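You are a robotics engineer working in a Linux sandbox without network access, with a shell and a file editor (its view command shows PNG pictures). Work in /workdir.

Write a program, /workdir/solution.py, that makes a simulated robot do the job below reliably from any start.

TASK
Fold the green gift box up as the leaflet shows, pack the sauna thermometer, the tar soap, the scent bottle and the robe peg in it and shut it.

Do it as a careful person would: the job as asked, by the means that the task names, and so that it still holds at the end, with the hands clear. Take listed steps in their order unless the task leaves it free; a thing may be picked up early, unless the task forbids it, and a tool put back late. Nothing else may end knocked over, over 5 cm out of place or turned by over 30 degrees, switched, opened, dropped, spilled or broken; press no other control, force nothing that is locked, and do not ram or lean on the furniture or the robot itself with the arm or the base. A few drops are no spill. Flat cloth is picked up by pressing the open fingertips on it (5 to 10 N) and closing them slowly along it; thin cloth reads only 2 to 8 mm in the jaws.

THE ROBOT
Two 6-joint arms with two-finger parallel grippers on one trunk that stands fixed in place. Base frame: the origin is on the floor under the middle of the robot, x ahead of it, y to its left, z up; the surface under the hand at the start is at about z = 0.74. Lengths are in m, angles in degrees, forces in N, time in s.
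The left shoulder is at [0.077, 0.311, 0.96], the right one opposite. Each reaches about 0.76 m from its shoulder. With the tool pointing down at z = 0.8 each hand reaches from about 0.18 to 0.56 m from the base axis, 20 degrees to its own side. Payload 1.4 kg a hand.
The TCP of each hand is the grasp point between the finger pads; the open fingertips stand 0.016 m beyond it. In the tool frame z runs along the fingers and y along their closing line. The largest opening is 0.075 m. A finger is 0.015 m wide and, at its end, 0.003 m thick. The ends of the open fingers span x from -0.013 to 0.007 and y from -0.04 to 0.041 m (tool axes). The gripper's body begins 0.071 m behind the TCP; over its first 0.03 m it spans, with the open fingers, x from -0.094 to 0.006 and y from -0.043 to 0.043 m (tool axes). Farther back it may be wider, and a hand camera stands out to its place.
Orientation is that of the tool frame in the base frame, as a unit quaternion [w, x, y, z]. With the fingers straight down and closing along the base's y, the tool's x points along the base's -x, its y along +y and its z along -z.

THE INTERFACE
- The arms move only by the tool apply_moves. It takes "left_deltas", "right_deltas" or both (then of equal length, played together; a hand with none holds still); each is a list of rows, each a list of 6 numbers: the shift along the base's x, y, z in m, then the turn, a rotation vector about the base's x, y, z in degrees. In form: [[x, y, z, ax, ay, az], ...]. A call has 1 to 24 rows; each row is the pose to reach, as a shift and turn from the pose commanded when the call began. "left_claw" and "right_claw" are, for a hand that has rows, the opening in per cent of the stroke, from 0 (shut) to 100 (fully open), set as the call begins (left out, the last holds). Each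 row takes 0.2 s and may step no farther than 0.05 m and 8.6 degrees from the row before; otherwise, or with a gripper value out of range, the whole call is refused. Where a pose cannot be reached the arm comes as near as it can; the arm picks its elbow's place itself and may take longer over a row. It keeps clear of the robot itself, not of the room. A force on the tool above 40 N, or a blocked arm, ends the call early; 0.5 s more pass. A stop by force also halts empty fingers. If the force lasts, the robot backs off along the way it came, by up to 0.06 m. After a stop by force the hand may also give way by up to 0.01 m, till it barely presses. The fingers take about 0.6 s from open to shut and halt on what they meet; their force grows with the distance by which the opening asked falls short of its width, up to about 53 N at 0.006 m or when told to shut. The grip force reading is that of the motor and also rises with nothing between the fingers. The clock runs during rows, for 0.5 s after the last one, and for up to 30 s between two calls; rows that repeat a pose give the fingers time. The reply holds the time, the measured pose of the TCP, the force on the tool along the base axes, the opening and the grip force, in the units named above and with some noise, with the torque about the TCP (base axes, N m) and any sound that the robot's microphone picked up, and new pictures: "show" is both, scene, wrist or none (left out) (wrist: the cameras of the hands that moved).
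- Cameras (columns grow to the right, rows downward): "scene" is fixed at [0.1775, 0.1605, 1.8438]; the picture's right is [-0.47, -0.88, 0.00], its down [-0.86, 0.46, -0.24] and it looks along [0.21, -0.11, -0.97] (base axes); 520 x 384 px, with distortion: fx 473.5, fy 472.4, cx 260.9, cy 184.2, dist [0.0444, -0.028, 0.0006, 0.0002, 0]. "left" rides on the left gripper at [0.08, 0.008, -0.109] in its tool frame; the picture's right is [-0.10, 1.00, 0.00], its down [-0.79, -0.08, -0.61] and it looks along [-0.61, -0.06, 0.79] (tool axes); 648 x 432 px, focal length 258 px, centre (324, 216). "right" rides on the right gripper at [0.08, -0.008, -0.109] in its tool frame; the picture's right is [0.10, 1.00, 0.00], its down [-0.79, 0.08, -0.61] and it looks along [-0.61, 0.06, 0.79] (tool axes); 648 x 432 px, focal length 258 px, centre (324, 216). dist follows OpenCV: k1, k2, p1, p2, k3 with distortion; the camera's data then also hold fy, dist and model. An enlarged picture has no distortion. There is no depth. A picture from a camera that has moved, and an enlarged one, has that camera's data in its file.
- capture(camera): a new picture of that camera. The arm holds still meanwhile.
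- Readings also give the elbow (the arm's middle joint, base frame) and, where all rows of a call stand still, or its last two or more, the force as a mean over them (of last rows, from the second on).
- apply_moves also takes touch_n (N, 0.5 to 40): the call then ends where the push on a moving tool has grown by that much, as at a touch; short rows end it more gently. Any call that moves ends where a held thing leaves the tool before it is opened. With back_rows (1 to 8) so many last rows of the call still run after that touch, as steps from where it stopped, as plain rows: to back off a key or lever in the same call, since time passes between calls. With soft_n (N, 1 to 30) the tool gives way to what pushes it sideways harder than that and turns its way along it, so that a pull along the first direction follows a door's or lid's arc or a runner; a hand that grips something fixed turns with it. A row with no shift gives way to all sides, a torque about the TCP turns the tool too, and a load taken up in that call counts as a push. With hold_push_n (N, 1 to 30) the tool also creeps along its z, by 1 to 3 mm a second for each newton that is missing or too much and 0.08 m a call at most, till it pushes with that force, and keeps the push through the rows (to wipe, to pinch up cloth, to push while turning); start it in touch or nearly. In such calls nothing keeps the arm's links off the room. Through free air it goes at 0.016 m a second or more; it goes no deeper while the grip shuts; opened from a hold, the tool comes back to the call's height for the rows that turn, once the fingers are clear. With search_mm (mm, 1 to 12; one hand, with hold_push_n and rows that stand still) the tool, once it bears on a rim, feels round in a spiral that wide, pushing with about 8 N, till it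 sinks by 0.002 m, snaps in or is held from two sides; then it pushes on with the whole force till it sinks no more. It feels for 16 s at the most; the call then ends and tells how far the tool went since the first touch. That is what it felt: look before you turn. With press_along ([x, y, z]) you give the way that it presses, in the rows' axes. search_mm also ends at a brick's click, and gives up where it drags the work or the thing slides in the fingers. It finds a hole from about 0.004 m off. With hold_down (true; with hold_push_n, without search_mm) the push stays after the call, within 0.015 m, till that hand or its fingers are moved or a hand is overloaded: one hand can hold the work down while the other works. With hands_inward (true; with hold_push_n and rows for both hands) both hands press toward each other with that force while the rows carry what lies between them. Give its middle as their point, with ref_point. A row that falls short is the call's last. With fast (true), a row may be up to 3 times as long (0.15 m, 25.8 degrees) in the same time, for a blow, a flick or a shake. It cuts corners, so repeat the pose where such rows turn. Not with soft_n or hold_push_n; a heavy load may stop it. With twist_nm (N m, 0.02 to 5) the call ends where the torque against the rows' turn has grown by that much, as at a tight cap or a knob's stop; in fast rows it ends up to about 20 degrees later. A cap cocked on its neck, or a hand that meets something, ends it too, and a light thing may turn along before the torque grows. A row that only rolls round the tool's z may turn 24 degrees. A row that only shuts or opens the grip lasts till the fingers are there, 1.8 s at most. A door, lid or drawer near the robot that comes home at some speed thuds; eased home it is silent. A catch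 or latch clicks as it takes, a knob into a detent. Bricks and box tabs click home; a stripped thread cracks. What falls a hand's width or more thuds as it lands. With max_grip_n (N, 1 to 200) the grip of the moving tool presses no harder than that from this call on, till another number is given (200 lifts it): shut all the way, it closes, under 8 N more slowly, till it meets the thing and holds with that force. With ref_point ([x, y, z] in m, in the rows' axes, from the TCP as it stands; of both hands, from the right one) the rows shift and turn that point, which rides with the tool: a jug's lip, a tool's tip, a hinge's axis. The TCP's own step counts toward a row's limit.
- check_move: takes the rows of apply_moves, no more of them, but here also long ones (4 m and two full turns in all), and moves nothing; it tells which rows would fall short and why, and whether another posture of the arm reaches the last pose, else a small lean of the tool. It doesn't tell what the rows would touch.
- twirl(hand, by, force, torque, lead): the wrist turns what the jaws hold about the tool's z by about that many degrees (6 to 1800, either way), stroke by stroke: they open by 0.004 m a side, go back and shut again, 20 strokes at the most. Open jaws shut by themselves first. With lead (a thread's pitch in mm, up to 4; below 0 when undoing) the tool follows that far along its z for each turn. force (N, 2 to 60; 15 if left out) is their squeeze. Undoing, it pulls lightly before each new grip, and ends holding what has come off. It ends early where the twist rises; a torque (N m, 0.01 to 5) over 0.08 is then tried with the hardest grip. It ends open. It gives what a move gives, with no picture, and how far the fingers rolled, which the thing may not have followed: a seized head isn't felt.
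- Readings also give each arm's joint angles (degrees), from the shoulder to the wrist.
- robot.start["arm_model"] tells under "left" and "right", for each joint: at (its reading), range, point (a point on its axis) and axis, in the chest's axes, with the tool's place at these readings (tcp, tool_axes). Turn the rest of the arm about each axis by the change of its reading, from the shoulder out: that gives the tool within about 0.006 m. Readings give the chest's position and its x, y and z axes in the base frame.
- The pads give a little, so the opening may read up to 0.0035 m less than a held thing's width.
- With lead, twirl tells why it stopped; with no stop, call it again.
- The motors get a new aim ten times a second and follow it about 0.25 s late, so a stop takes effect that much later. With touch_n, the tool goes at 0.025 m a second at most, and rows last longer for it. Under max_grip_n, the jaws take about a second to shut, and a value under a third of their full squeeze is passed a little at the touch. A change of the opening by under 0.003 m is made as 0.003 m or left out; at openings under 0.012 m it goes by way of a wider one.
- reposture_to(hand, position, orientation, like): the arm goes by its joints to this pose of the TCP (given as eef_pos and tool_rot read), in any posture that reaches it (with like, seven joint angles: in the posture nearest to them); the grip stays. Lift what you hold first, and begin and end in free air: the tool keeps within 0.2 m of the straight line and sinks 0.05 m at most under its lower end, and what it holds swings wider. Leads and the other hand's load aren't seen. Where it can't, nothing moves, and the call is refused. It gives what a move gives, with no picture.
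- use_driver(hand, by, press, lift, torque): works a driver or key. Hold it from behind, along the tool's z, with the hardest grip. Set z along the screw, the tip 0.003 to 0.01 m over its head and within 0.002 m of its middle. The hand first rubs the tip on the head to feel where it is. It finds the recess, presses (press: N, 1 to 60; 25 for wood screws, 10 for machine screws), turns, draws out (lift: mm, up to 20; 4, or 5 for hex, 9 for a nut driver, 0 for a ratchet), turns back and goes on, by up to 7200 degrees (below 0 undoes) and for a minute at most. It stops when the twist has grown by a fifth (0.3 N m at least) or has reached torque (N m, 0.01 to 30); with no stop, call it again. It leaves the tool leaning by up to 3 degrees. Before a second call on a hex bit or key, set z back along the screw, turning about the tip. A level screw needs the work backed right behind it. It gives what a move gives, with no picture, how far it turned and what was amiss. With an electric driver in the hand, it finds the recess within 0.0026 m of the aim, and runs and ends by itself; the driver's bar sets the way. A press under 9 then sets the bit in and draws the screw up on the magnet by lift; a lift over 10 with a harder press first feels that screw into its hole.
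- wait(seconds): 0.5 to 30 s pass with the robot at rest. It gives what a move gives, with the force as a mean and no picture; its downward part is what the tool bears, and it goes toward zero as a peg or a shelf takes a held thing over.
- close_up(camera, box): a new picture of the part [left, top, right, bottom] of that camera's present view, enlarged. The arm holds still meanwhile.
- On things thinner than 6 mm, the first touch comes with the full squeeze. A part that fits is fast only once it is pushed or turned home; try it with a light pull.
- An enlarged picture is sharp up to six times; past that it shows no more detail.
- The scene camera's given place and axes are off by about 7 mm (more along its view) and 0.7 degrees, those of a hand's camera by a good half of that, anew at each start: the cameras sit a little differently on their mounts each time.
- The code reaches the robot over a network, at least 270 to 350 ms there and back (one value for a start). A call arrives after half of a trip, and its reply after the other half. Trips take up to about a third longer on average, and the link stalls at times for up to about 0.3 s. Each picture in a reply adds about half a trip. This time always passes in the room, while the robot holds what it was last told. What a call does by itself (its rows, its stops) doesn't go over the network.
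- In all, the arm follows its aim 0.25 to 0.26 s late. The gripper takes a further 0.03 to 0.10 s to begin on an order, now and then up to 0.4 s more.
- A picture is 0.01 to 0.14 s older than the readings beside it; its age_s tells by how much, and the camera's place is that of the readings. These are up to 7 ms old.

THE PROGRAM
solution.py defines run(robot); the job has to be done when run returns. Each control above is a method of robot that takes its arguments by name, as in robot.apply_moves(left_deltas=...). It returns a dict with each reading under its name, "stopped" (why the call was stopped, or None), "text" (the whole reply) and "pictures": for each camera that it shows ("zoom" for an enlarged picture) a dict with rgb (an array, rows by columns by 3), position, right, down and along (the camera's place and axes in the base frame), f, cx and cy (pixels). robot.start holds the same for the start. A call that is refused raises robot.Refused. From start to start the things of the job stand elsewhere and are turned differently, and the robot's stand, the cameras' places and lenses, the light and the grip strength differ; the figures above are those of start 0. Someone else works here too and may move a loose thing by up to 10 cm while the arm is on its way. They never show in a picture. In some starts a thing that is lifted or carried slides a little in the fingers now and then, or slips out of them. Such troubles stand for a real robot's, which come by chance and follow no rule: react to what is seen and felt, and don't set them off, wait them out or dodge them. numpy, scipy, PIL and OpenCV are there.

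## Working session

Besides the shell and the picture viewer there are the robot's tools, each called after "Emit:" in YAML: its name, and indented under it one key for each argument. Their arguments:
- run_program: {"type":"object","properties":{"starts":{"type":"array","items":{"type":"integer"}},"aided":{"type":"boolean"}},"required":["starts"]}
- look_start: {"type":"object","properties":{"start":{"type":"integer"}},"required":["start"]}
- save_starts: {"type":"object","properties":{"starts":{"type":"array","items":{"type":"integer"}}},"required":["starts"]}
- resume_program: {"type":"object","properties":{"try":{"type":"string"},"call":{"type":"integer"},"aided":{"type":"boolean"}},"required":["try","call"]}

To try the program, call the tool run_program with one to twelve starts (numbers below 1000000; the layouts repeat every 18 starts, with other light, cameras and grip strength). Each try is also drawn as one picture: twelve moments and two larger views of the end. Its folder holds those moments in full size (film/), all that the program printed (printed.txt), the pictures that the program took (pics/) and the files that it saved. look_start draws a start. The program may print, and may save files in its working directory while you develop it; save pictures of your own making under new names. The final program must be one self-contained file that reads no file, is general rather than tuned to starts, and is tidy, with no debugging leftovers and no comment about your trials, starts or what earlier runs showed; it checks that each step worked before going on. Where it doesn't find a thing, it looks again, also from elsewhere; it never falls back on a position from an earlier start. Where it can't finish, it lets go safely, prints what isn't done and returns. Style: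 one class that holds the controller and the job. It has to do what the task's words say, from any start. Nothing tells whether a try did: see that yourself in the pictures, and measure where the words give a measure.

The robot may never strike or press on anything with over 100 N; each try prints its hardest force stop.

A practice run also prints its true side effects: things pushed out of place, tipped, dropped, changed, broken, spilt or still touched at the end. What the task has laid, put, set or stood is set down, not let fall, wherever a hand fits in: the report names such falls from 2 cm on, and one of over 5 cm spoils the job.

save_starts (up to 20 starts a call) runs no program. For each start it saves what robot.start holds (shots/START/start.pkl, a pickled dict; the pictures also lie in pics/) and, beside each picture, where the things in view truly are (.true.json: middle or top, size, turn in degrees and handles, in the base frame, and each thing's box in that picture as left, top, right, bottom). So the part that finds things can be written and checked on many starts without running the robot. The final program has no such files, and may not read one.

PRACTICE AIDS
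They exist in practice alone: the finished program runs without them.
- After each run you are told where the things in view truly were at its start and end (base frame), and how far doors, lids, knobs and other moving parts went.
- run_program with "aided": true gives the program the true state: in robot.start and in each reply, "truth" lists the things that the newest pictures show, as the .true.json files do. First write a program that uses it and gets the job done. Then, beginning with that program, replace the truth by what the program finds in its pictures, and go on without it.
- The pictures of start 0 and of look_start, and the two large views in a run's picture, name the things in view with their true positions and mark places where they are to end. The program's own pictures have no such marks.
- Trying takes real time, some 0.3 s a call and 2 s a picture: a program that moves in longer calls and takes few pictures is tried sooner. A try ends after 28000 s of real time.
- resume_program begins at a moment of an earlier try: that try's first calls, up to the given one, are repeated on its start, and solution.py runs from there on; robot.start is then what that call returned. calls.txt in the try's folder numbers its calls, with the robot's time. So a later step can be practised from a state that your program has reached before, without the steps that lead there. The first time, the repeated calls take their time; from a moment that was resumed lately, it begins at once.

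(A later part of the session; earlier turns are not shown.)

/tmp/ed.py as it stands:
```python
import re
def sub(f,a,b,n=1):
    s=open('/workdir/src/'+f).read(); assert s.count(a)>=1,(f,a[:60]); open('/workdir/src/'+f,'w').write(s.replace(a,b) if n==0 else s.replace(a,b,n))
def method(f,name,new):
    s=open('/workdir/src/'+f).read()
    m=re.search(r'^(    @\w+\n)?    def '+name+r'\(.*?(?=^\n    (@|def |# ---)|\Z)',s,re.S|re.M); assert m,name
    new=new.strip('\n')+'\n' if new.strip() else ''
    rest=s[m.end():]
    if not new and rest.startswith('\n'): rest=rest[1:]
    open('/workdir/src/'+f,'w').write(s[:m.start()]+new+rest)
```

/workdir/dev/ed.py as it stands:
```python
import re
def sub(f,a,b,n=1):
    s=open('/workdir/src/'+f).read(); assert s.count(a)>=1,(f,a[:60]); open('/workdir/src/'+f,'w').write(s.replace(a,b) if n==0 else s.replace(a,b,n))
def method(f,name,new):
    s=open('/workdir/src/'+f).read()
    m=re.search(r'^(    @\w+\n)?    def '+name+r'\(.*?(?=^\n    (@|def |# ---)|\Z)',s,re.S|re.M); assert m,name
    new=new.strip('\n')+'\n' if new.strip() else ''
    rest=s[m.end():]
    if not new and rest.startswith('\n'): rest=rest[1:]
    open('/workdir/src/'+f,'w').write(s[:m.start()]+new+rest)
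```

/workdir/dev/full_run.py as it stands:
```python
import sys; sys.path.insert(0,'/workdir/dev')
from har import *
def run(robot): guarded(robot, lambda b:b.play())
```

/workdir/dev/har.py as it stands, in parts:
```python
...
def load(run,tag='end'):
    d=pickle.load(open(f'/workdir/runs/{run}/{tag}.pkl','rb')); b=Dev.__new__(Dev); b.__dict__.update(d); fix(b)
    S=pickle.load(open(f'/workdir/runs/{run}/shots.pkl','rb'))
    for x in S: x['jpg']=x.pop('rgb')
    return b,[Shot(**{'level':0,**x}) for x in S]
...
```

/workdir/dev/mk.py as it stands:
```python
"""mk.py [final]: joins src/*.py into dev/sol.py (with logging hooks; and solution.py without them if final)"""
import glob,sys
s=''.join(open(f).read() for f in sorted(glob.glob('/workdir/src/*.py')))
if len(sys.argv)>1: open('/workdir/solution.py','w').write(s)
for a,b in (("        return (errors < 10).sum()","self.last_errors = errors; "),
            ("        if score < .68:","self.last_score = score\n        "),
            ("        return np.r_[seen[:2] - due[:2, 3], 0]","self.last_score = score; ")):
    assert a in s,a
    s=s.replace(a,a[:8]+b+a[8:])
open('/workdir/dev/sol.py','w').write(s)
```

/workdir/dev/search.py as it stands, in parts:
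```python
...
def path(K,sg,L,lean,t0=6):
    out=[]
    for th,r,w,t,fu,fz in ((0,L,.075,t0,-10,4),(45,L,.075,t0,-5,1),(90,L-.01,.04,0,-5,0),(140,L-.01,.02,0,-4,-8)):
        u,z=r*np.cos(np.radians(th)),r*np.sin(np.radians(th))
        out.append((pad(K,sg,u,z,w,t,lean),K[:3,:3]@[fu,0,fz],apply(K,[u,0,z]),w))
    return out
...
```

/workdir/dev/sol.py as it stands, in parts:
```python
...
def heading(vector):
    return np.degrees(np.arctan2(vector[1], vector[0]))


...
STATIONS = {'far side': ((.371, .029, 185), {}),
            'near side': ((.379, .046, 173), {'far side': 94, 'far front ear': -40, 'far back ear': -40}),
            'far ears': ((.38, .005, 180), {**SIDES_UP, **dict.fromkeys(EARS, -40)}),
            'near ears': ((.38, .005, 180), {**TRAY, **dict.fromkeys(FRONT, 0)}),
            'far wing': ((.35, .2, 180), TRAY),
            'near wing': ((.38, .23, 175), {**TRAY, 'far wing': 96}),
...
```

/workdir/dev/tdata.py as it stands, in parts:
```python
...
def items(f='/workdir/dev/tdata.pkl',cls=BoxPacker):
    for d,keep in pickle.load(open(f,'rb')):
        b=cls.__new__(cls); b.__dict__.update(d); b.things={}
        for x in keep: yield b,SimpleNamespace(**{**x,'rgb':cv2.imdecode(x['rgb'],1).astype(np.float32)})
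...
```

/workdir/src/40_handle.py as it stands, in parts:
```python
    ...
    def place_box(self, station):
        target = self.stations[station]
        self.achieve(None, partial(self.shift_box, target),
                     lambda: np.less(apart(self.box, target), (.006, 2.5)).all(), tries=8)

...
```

View /tmp/m.png

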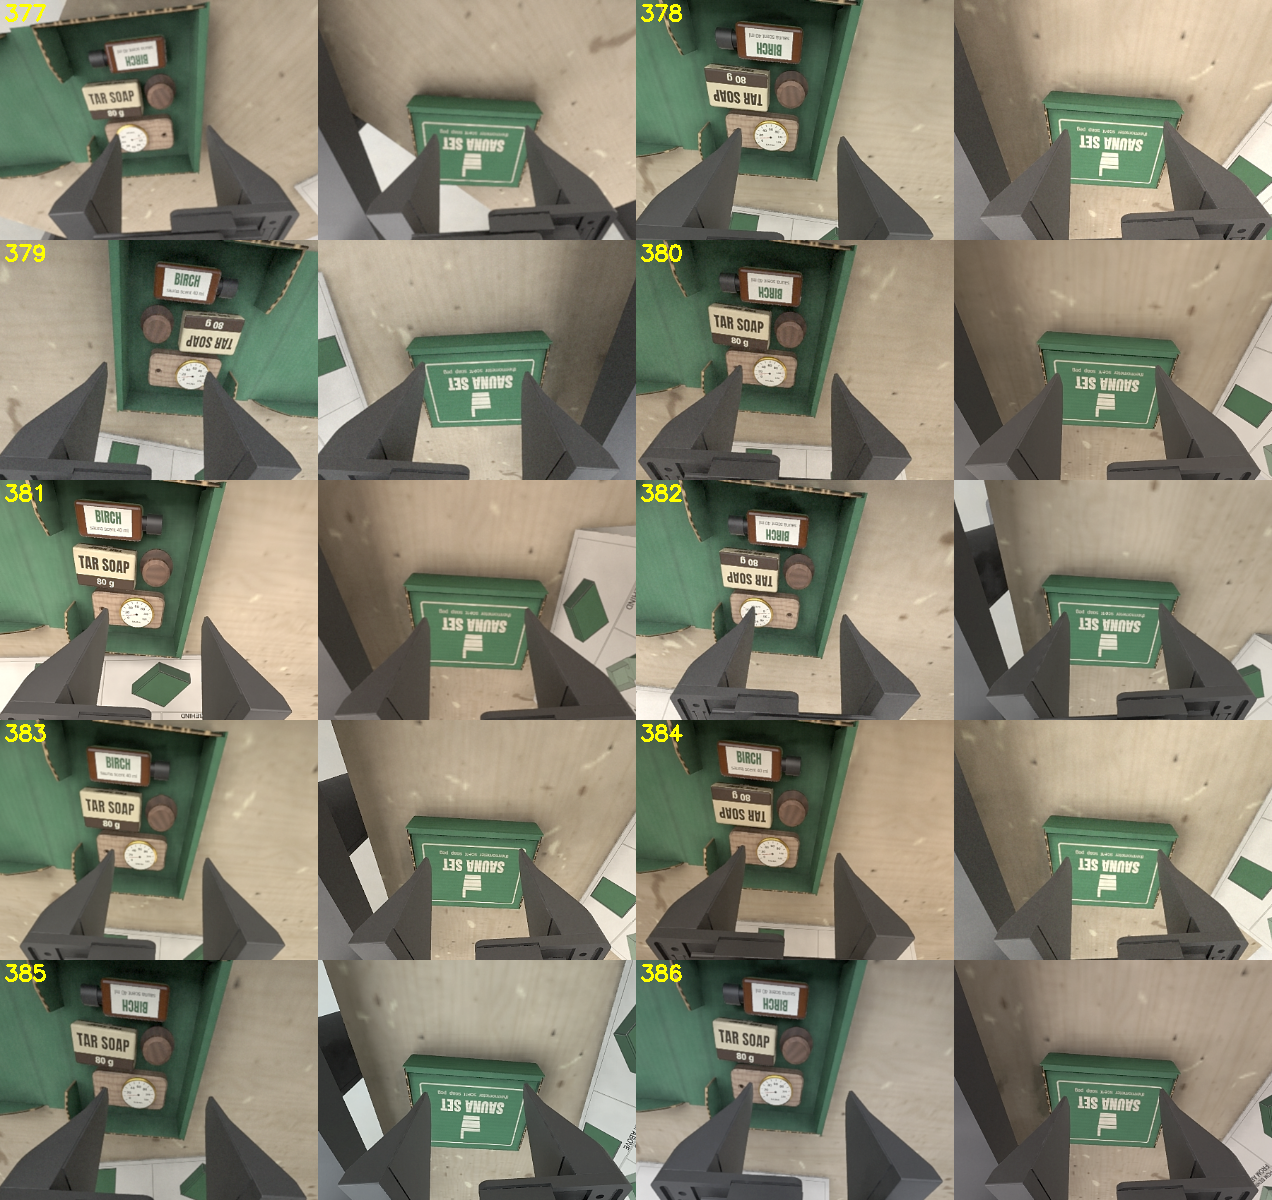

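```bash
cd /workdir && cat src/50_fold.py; awk '/MARK s3/,/MARK s4/' runs/144_start381/log.txt | grep -v "\] ~" | cut -c1-150 | head -40
```

```text
    # ------------------------------------------------------------------ folding the outer panels

    def crease(self, name, along=0, finger=1, lean=0):
        """A crease on the table as a hand works at it: x points out over the flat panel and z up.

        finger is 1 if the finger on the tool's +y is the outer one; lean is about the closing line.
        """
        panel = PANELS[name]
        out = np.cross(Z, panel.axis)
        frame = pose(np.stack([out, np.cross(Z, out), Z], 1), panel.pivot * [1, 1, 0] + np.abs(panel.axis) * along)
        rim = PANELS['inner wall' if name == 'wall top' else name].outline
        return SimpleNamespace(frame=self.box @ frame, finger=finger, lean=lean,
                               length=(rim @ out[:2]).max() - panel.pivot @ out)

    @staticmethod
    def pad(crease, side, out, up, width, roll, force=(0, 0), torque=0):
        """An aim that puts the outer (side 1) or inner (side -1) fingertip at a spot by a crease."""
        turn = rotation(Y * roll) @ rotation(X * crease.lean) @ np.stack([Y * crease.finger, X * crease.finger, -Z], 1)
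        spot = [out, 0, up + .007 * abs(sincos(crease.lean)[0])]
        frame = crease.frame @ pose(turn, spot) @ shift(0, -side * crease.finger * width / 2, 0)
        return pushing(frame, crease.frame[:3, ::2] @ force, apply(crease.frame, spot), -crease.frame[:3, 1] * torque)

    def nip(self, name, hand, *where, press, inset=.018, roll=-26):
        """Lifts a flat panel's edge: one finger presses inside the crease and the hand rolls over it."""
        crease = self.crease(name, *where)
        span = inset + crease.length
        opening = min(STROKE, span + .008)

        def aim(width, roll, force=0, torque=0, up=CARD):
            return self.pad(crease, -1, -inset, up, width, roll, (-2 * (torque > 0), -force), torque)

        self.approach({hand: aim(opening, -5)[0]}, {hand: opening})
        self.go(hand, aim(opening, 2.5, up=.008), aim(opening, 2.5), aim(opening, 2.5, press))
        self.go(hand, aim(span + .001, 3, press), jaw=span - .016, grip=7, hold=1)
        self.go(hand, aim(span, 3, press), grip=10.5)
        width = self.arms[hand].width
        self.go(hand, aim(width, 3, press), aim(width, -2, press, .2), aim(width - .001, roll / 2, press - 1, .3),
                aim(width - .003, roll, press - 5, .3), grip=16, step=.03, turn=7, ramp=9)
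        self.go(hand, aim(STROKE, -8, 8), aim(STROKE, -5, up=.008), aim(STROKE, -5, up=.07),
                jaw=STROKE, grip=200, step=.02, turn=8)
        self.angles[name] = 12

    def holding(self, recipe):
        return tool(apply(self.box, [*recipe.spot, CARD]), *recipe.hold)

    def hold_down(self, hand, spot, force):
        self.go(hand, lifted(spot, .005), spot, pushing(spot, -Z * force), step=.02)

    def lift_off(self, hand):
        spot = self.goal(hand)
        self.go(hand, spot, lifted(spot, .08), step=.025, ramp=8)

    def sweep(self, name, end):
        """Sweeps a raised panel over to an angle with the outer finger, while the other hand holds the box."""
        recipe, start = EDGES[name], max(10, self.angles[name])
        hand, crease = recipe.sweep[0], self.crease(name, *recipe.sweep[1:])
        spot, depth = self.holding(recipe), min(.012, crease.length * sincos(start)[0])
        fresh = start < 45
        opening = STROKE if fresh else .03

        def step(aims, jaw=None, force=recipe.force, **options):
            holds = [pushing(spot, -Z * force - .4 * wrench[:3] * [1, 1, 0]) for _, wrench in aims]
            self.move({hand: aims, OTHER[hand]: holds}, jaw and {hand: jaw}, **{'step': .01, 'ramp': 3, **options})

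        def edge(angle, force, gap=0, below=depth):
            sin, cos = sincos(angle)
            return self.pad(crease, 1, crease.length * cos + gap, crease.length * sin - below, opening,
                            recipe.rolls[0], force)

        def arc(angle, push, below):
            sin, cos = sincos(angle)
            return edge(angle, (-push * cos - 4 * sin, 4 * cos - push * sin), 0, max(depth, below))

        def face(angle, force):
            sin, cos = sincos(angle)
            radius = crease.length - .01
            return self.pad(crease, 1, radius * cos + CARD / 2 * sin, radius * sin + CARD / 2 * (1 - cos), .03,
                            np.interp(angle, (90, 150), (0, recipe.rolls[1])), (-force * sin, force * cos))

        self.approach({hand: edge(start, (0, 0), .008)[0], OTHER[hand]: spot}, {hand: opening, OTHER[hand]: 0})
        self.hold_down(OTHER[hand], spot, recipe.force)
        step([edge(start, (0, 0), .008, depth - .002), edge(start, (0, -1), .007)]
             + [edge(start, (-push, -1)) for push in ((3, 6.5) if fresh else (1,))], step=.015)
        stops = (15, 8, 0), (25, 6.5, 0), (35, 4, .004), (50, 2.5, .008), (65, 1, .01), (80, 0, .01)
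        rise = [arc(*stop) for stop in stops if stop[0] > start + 3]
        for aims, ramp in ((rise[:2], 1.5), (rise[2:], 3)):
            if aims:
                step(aims, ramp=ramp)
        angle, force = max(80, start), min(5 if fresh else 2.5, recipe.push)
        for _ in range(7):
            ahead = min(end, angle + 38)
            step([face((angle + ahead) / 2, force), face(ahead, force if ahead < end else max(force, recipe.push))],
                 jaw=.03, force=recipe.force * (.75 if ahead < 125 else .5))
            out, _, up = apply(inverse(crease.frame) @ self.tip(hand), Y * crease.finger * self.arms[hand].width / 2)
            angle = heading([out, up - .007 * abs(sincos(crease.lean)[0])]) % 360
            if ahead == end and angle > end - 12:
                break
            force = np.clip(force + (ahead - angle) * .09, 3, 12)
        self.wait(3)
        self.angles[name] = np.interp(end, *SPRING_BACK)
        self.angles.update({ear: -40 for ear in EARS if PANELS[ear].parent == name})
        back = [face(angle, 0) for angle in np.linspace(end - 15, self.angles[name] - 20, 4)]
        step(back + [pushing(self.raised(hand, shift(*crease.frame[:3, 0] * .006) @ back[-1][0], .08), np.zeros(3))],
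             force=.4 * recipe.force, step=.015, ramp=6)
        self.lift_off(OTHER[hand])

    def fold_edge(self, name):
        """Folds an outer panel so far over that it springs back to where it should rest."""
        recipe = EDGES[name]
        low, wish = recipe.rest
        end, presses = np.interp(wish, *SPRING_BACK[::-1]), cycle(recipe.press + np.array([0, -2, 2]))
        self.loose = [name] + [other for other, panel in PANELS.items() if panel.parent == name]

        def fold():
            nonlocal end
            self.place_box(recipe.station)
            if self.angles[name] < 20:
                self.nip(name, *recipe.nip, press=next(presses))
                self.observe()
            elif self.angles[name] > wish - 30:
                end = min(172, end + 4)
            if self.angles[name] > 4:
                self.sweep(name, end)

        self.achieve(f'the {name} is not folded up', fold, lambda: self.angles[name] >= low, tries=8)

    # ------------------------------------------------------------------ the ears and the front wall

    def steadying(self, hand):
        """Where a hand holds the blank down while the other works at the far end of the floor."""
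        return self.over_box([0, .185, CARD]) if hand == R else self.over_box([0, -.16, CARD], -90, 20, -90)

    def at_ear(self, name, angle, force=0, gap=.006):
        """An aim for the shut fingertips on the outer face of an ear that is folded by an angle."""
        panel, postures = PANELS[name], np.transpose(EARS[name][1])
        frame = panel_frames({panel.parent: 90, name: angle})[name]
        spot = np.copysign([.1015 + np.interp(angle, (0, 70), (.012, .03)),
                            abs(panel.pivot[1]) + np.interp(angle, (10, 70), (.05, .038))], panel.outline[0])
        turns = (np.interp(angle, postures[0], values) for values in postures[1:])
        return pushing(self.over_box(apply(frame, [*spot, -gap]), *turns), (self.box @ frame)[:3, 2] * force)

    def fold_ear(self, name):
        """Pushes an ear round with the shut fingertips, while the other hand holds the blank."""
        hand, aim = EARS[name][0], partial(self.at_ear, name)
        start, spot = min(self.angles[name] - 3, -45) if self.angles[name] < 40 else 0, self.steadying(OTHER[hand])
        self.approach({hand: aim(start, 0, .022)[0], OTHER[hand]: spot}, {hand: 0, OTHER[hand]: STROKE})
        self.hold_down(OTHER[hand], spot, 15)
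        self.go(hand, aim(start, 0, .022), *map(aim, np.linspace(start, 0, 4)))
        self.go(hand, *(aim(angle, .7) for angle in (*range(15, 166, 15), 170)), step=.012)
        self.wait(2)
        self.go(hand, aim(140), lifted(aim(130)[0], .04))
        self.lift_off(OTHER[hand])
        self.angles[name] = 92

    def nudge(self, name):
        """Pushes a side upright, where the friction in its crease holds it."""
        sign, inward = np.sign(PANELS[name].pivot[0]), 1 if self.angles[name] < 90 else -1

        def aim(gap, force=0):
            out = .048 * sincos(90 + 3 * inward)[1] + (.006 + gap) * inward
            spot = [sign * (.1015 + out), .05 if inward > 0 else .02, .038]
            return pushing(self.over_box(spot, 70, 10 - 10 * sign, 70), self.box[:3, 0] * -sign * inward * force)

        self.approach({R: aim(.025)[0], L: self.steadying(L)}, {R: 0, L: STROKE})
        self.hold_down(L, self.steadying(L), 15)
        self.go(R, aim(.025), aim(.012), aim(0, 1.5), step=.01, hold=1)
        self.go(R, aim(.02), lifted(aim(.02)[0], .04))
        self.lift_off(L)
        self.angles[name] = 90

    def fold_ears(self, end):
        """Folds in the two ears of the far or the near side, and sets that side upright."""
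        def fold(name):
            self.place_box(end + ' ears')
            self.fold_ear(name)

        self.loose = [*SIDES_UP, *EARS]
        for name in (end + ' front ear', end + ' back ear'):
            self.achieve(f'the {name} is not folded in', partial(fold, name), lambda: self.angles[name] > 78)
        self.achieve(None, partial(self.nudge, end + ' side'), lambda: 86 < self.angles[end + ' side'] < 92.6, tries=3)

    def at_front(self, side, out, up, width, roll, force=(0, 0)):
        """An aim for the left hand's outer or inner fingertip by the front crease; lengths are in mm."""
        return self.pad(self.crease('front wall'), side, out / 1000, up / 1000, width / 1000, roll, force)

    def go_front(self, *aims, jaw=None, **options):
        """Moves the left hand at the front wall, where it does no harm if the card slips in the fingers."""
        step, hold = partial(self.go, L, *aims, jaw=jaw and jaw / 1000), (self.goal(R), self.arms[R].wrench)
        options = {'step': .012, 'ramp': 3, **options}
        try:
            step(**options)
        except RuntimeError as trouble:
            if 'left the tool' not in str(trouble):
                raise
            self.anchor(L)
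            self.anchor(R)
            self.go(R, hold)
            step(**options)

    def front_spot(self, name, y):
        """How far a spot on the front panels is from the front crease, in mm, and its angle from the table."""
        _, y, z = apply(panel_frames(self.angles)[name], [0, y, 0]) - PANELS['front wall'].pivot * [1, 1, 0]
        return 1000 * np.hypot(y, z), heading([-y, z])

    def hook_front(self, radius, start, end):
        """Gets the outer finger under a spot of the front panels and lifts it round the front crease."""
        def aim(angle, push, lift, gap=0):
            sin, cos = sincos(angle)
            below = np.clip(radius * sin - 2.5, 0, 10)
            roll = np.interp(angle, (20, 90), (36, 28))
            return self.at_front(1, radius * cos - below * .65 * cos + 2 * sin + gap, radius * sin - below, 75, roll,
                                 (-push * cos - lift * sin, lift * cos - push * sin))

        lift, low = 230 / radius, -1 if start < 10 else 0
        self.approach({L: aim(start, 0, 0, 16)[0], R: self.floor_hold()}, {L: STROKE, R: 0})
        self.hold_down(R, self.floor_hold(), 20)
        self.go_front(aim(start, 0, 0, 16), aim(start, 0, low, 12), aim(start, 3, low), aim(start, 4, 1))
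        self.go_front(*(aim(angle, np.interp(angle, (10, 50), (3.5, 0)), lift)
                        for angle in np.linspace(start, end, 8)[1:]))
        return aim

    def floor_hold(self):
        return self.over_box([0, .045, CARD], 0, 28, 90)

    def over_front(self, angle, width, roll=0, force=6, radius=33):
        """An aim for the inner fingertip on the inner wall, when that is rolled over by an angle."""
        (sin, cos), (top_sin, top_cos) = sincos(angle), sincos(min(90, .72 * angle))
        out, up = 1.5 * cos - 6.7 * top_sin - radius * sin, 49.6 + 6.7 * top_cos + radius * cos + 1.5 * sin
        return self.at_front(-1, out, up, width, roll, (-force * cos, -force * sin))

    def lift_front(self):
        """Gives the flat front wall its first fold."""
        self.nip('wall top', L, .022, press=24, inset=.016, roll=-30)
        self.observe()
        radius, start = self.front_spot('inner wall', -.183)
        aim = self.hook_front(radius, max(3.5, start), 70)
        self.go_front(aim(55, 0, 1), aim(40, 0, 0), aim(25, 0, 0, 12), lifted(aim(25, 0, 0, 18)[0], .07), step=.02)
        self.lift_off(R)
        self.angles.update(zip(FRONT, (27, 10, 2)))

    def raise_front(self):
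        """Raises the front wall by the inner wall's end and gets the fingers either side of its top."""
        def arc(angle, push, gap=0):
            sin, cos = sincos(angle)
            return self.at_front(-1, radius * cos + 3.5 + gap, radius * sin - min(17, angle / 3), 0, 20,
                                 (-push, push * cos / 3))

        radius, start = self.front_spot('inner wall', -.183)
        self.approach({L: arc(start, 0, 15)[0], R: self.floor_hold()}, {L: 0, R: 0})
        self.hold_down(R, self.floor_hold(), 20)
        self.go_front(arc(start, 0, 15), arc(start, 1),
                      *(arc(angle, 3) for angle in np.linspace(start, 80 + start - self.angles['front wall'], 7)[1:]))
        self.go_front(self.over_front(max(25, self.curl() + 10), 0, 15, 4, 28))
        self.go_front(self.over_front(60, 46, 15, 5, 30), jaw=46, step=.02)
        for angle, roll in ((75, 22), (90, 16)):
            self.go_front(self.over_front(angle, 46, roll), jaw=46, grip=20)

    def raise_curled_front(self):
        """Raises a front wall whose top is already curled, and reaches over the inner wall's end."""
        self.hook_front(*self.front_spot('wall top', -.131), 90)
        steep = np.interp(self.curl(), (30, 90), (74, 32))
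        for up, width, roll in ((41, 75, steep), (41, 64, steep), (41, 54, steep), (41, 44, steep), (36, 44, 24)):
            self.go_front(self.at_front(1, 2, up, width, roll, (-3, 0)), jaw=width, grip=20)

    def curl(self):
        return self.angles['wall top'] + self.angles['inner wall']

    def astride(self, roll, press=0, up=22):
        return self.at_front(0, -3.5, up, 0, roll, (0, -press))

    def roll_front(self):
        """Rolls the inner wall down over the ears and draws it down till its tabs click into their slots."""
        step, astride, clicks, curl = self.go_front, self.astride, self.clicks, self.curl()
        self.angles.update(zip(FRONT, (50, 45, 30)))
        for angle, width, roll in ((105, 43, 10), (120, 41, 4), (135, 35, 0), (150, 27, 0)):
            step(self.over_front(angle, width, roll, np.clip((angle - curl) / 13, 0, 6)), jaw=width)
            if self.tip(L)[2, 3] > self.goal(L)[2, 3] + .014:
                raise RuntimeError('the inner wall is caught')
        step(self.over_front(165, 18, 0, 4), jaw=18, hold=1)
        step(self.at_front(-1, -16, 17, 18, 0), jaw=0, grip=200, hold=8)
        if self.arms[L].width < .007:
            raise RuntimeError('the rolled wall is not in the fingers')
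        for _ in range(5):
            locked = self.clicks > clicks + 1
            step(astride(12), jaw=0, hold=2)
            step(astride(0, 6), hold=1)
            step(astride(-12, 12), hold=2)
            step(astride(-8, 4), astride(0), astride(6), jaw=16, hold=1)
            if locked:
                break
        step(astride(0), jaw=24, hold=1)
        step(astride(0, 0, 65))
        self.lift_off(R)
        if self.clicks > clicks:
            self.angles.update(dict.fromkeys(FRONT, 90))

    def press_front(self):
        """Presses the rolled wall home and its top level, with the fingertips across it."""
        top = self.over_box([0, -.078, .051], -90)
        self.approach({L: top}, {L: 0})
        self.go(L, lifted(top, .005), pushing(top, -5 * Z), pushing(top, -21 * Z), ramp=3, hold=3)
        self.go(L, top, lifted(top, .03))

    def fold_front(self):
        """Raises the front wall and rolls its inner wall over the ears till it is locked."""
        def stands():
            return self.angles['front wall'] > 63

        def act():
            self.loose = FRONT
            self.place_box('near ears')
            if stands():
                self.press_front()
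                self.loose = ['front wall']
                self.angles.update(dict.fromkeys(FRONT, 90))
            elif self.front_spot('inner wall', -.183)[1] < 20:
                self.lift_front()
            elif self.curl() < 28:
                self.raise_front()
                self.roll_front()
            else:
                self.raise_curled_front()
                self.roll_front()

        self.loose = FRONT
        self.achieve('the front wall is not locked', act, lambda: stands() and self.loose != FRONT, tries=12)
        self.angles['front wall'] = 90
[171 419s] MARK s3
[181 441s] seen 0.351,0.022,185 ns=0 nfe=-1 nbe=-0
[191 462s] seen 0.354,0.032,184 ns=-0 nfe=-1 nbe=-1
[201 485s] seen 0.356,0.039,183 ns=-0 nfe=-1 nbe=-1
[211 507s] seen 0.356,0.045,182 ns=-0 nfe=-1 nbe=-1
[221 529s] seen 0.357,0.050,181 ns=-0 nfe=-1 nbe=-1
[229 546s] seen 0.368,0.077,178 ns=0 nfe=-0 nbe=-1
[239 569s] seen 0.366,0.077,178 ns=3 nfe=-1 nbe=-1
[242 574s] seen 0.366,0.077,178 ns=3 nfe=-1 nbe=-1
[250 590s] seen 0.368,0.077,178 ns=3 nfe=-0 nbe=-1
[260 612s] seen 0.366,0.077,178 ns=12 nfe=-1 nbe=-2
[276 648s] seen 0.366,0.077,178 ns=94 nfe=-42 nbe=-42
[276 648s] MARK s4
```

```bash
cd /workdir && awk '/MARK s2/,/MARK s4/' runs/144_start381/log.txt | cut -c1-130 | sed -n '30,75p'; OMP_NUM_THREADS=1 python3 - <<'E'
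import sys; sys.path.insert(0,'dev')
from har import *
b,S=load('144_start381','s3')
print({k:(v[:2,3].round(3).tolist(),round(heading(v[:,0]))) for k,v in b.stations.items()}, b.box[:2,3], heading(b.box[:,0]), b.leaflet[:3,3], heading(b.leaflet[:,0]))
print({k:v[0] for k,v in STATIONS.items()})
E
```

```text
[178 437s] ~ shif07  l[0 -4 0]w28F4
[181 441s] seen 0.351,0.022,185 ns=0 nfe=-1 nbe=-0
[184 449s] ~ shif02  r[1 -1 0]w30F4
[185 452s] ~ shif03  r[1 -2 -2]w2F2
[186 454s] ~ shif04  r[3 1 -1]w2F6
[187 456s] ~ shif06  r[3 1 -1]w28F3
[188 458s] ~ shif07  r[2 1 0]w28F3
[191 462s] seen 0.354,0.032,184 ns=-0 nfe=-1 nbe=-1
[194 471s] ~ shif02  r[1 -2 1]w30F2
[195 474s] ~ shif03  r[2 -2 -1]w2F3
[196 476s] ~ shif04  r[4 1 -1]w2F5
[197 478s] ~ shif06  r[4 1 -1]w28F6
[198 480s] ~ shif07  r[1 -1 0]w28F6
[201 485s] seen 0.356,0.039,183 ns=-0 nfe=-1 nbe=-1
[204 493s] ~ shif02  r[2 -2 1]w30F2
[205 497s] ~ shif03  r[4 -1 -3]w2F3
[206 498s] ~ shif04  r[4 0 -2]w2F8
[207 500s] ~ shif06  r[5 0 -2]w28F5
[208 502s] ~ shif07  r[1 -2 2]w28F3
[211 507s] seen 0.356,0.045,182 ns=-0 nfe=-1 nbe=-1
[214 516s] ~ shif02  r[1 -1 1]w30F4
[215 519s] ~ shif03  r[1 -2 -1]w2F2
[216 520s] ~ shif04  r[4 0 -1]w2F7
[217 522s] ~ shif06  r[3 -1 0]w28F5
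[218 524s] ~ shif07  r[1 -1 1]w28F4
[221 529s] seen 0.357,0.050,181 ns=-0 nfe=-1 nbe=-1
[224 537s] ~ slid75  l[1 -3 -1]w0F8 r[2 2 -1]w0F8
[225 540s] ~ slid78  l[1 -3 -1]w0F9 r[2 -2 -2]w0F6
[226 542s] ~ slid81  l[1 -4 1]w0F2 r[0 -1 1]w0F2
[229 546s] seen 0.368,0.077,178 ns=0 nfe=-0 nbe=-1
[232 556s] ~ nip:54  r[1 1 1]w74F22
[233 558s] ~ nip:55  r[4 1 1]w72F22
[234 559s] ~ nip:56  r[4 1 1]w68F23
[235 562s] ~ nip:58  r[-1 2 -1]w52F15
[236 564s] ~ nip:60  r[0 1 1]w75F2
[239 569s] seen 0.366,0.077,178 ns=3 nfe=-1 nbe=-1
[242 574s] seen 0.366,0.077,178 ns=3 nfe=-1 nbe=-1
[245 582s] ~ slid75  l[1 -2 -1]w0F7 r[1 2 -1]w0F5
[246 584s] ~ slid78  l[6 -2 0]w0F9 r[2 2 -1]w0F4
[247 586s] ~ slid81  l[0 -2 0]w0F3 r[1 1 1]w0F3
[250 590s] seen 0.368,0.077,178 ns=3 nfe=-0 nbe=-1
[253 600s] ~ nip:54  r[1 -1 1]w74F21
[254 601s] ~ nip:55  r[4 0 1]w72F19
[255 603s] ~ nip:56  r[4 0 1]w68F21
[256 605s] ~ nip:58  r[1 1 0]w58F12
[257 608s] ~ nip:60  r[0 0 1]w75F3
{'far side': ([0.331, -0.031], -167), 'near side': ([0.374, 0.076], 177), 'far ears': ([0.275, 0.035], -176), 'near ears': ([0.39, -0.085], -176), 'far wing': ([0.34, 0.215], 176), 'near wing': ([0.37, 0.155], -177), 'lid': ([0.35, 0.0], 180)} [ 0.3322 -0.0304] -167.10313051578794 [ 0.5   -0.028  0.74 ] 9.0
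{'far side': (0.371, 0.029, 185), 'near side': (0.379, 0.046, 173), 'far ears': (0.38, 0.005, 180), 'near ears': (0.38, 0.005, 180), 'far wing': (0.35, 0.2, 180), 'near wing': (0.38, 0.23, 175), 'lid': (0.35, 0, 180)}
```

```bash
cd /workdir && python3 - <<'E'
import sys; sys.path.insert(0,'dev')
from ed import *
sub('40_handle.py',"(.006, 2.5)).all(), tries=8)","(.006, 2.5)).all(), tries=12)")
E
python3 dev/mk.py && cp dev/full_run.py solution.py
```

```text
(no output)
```

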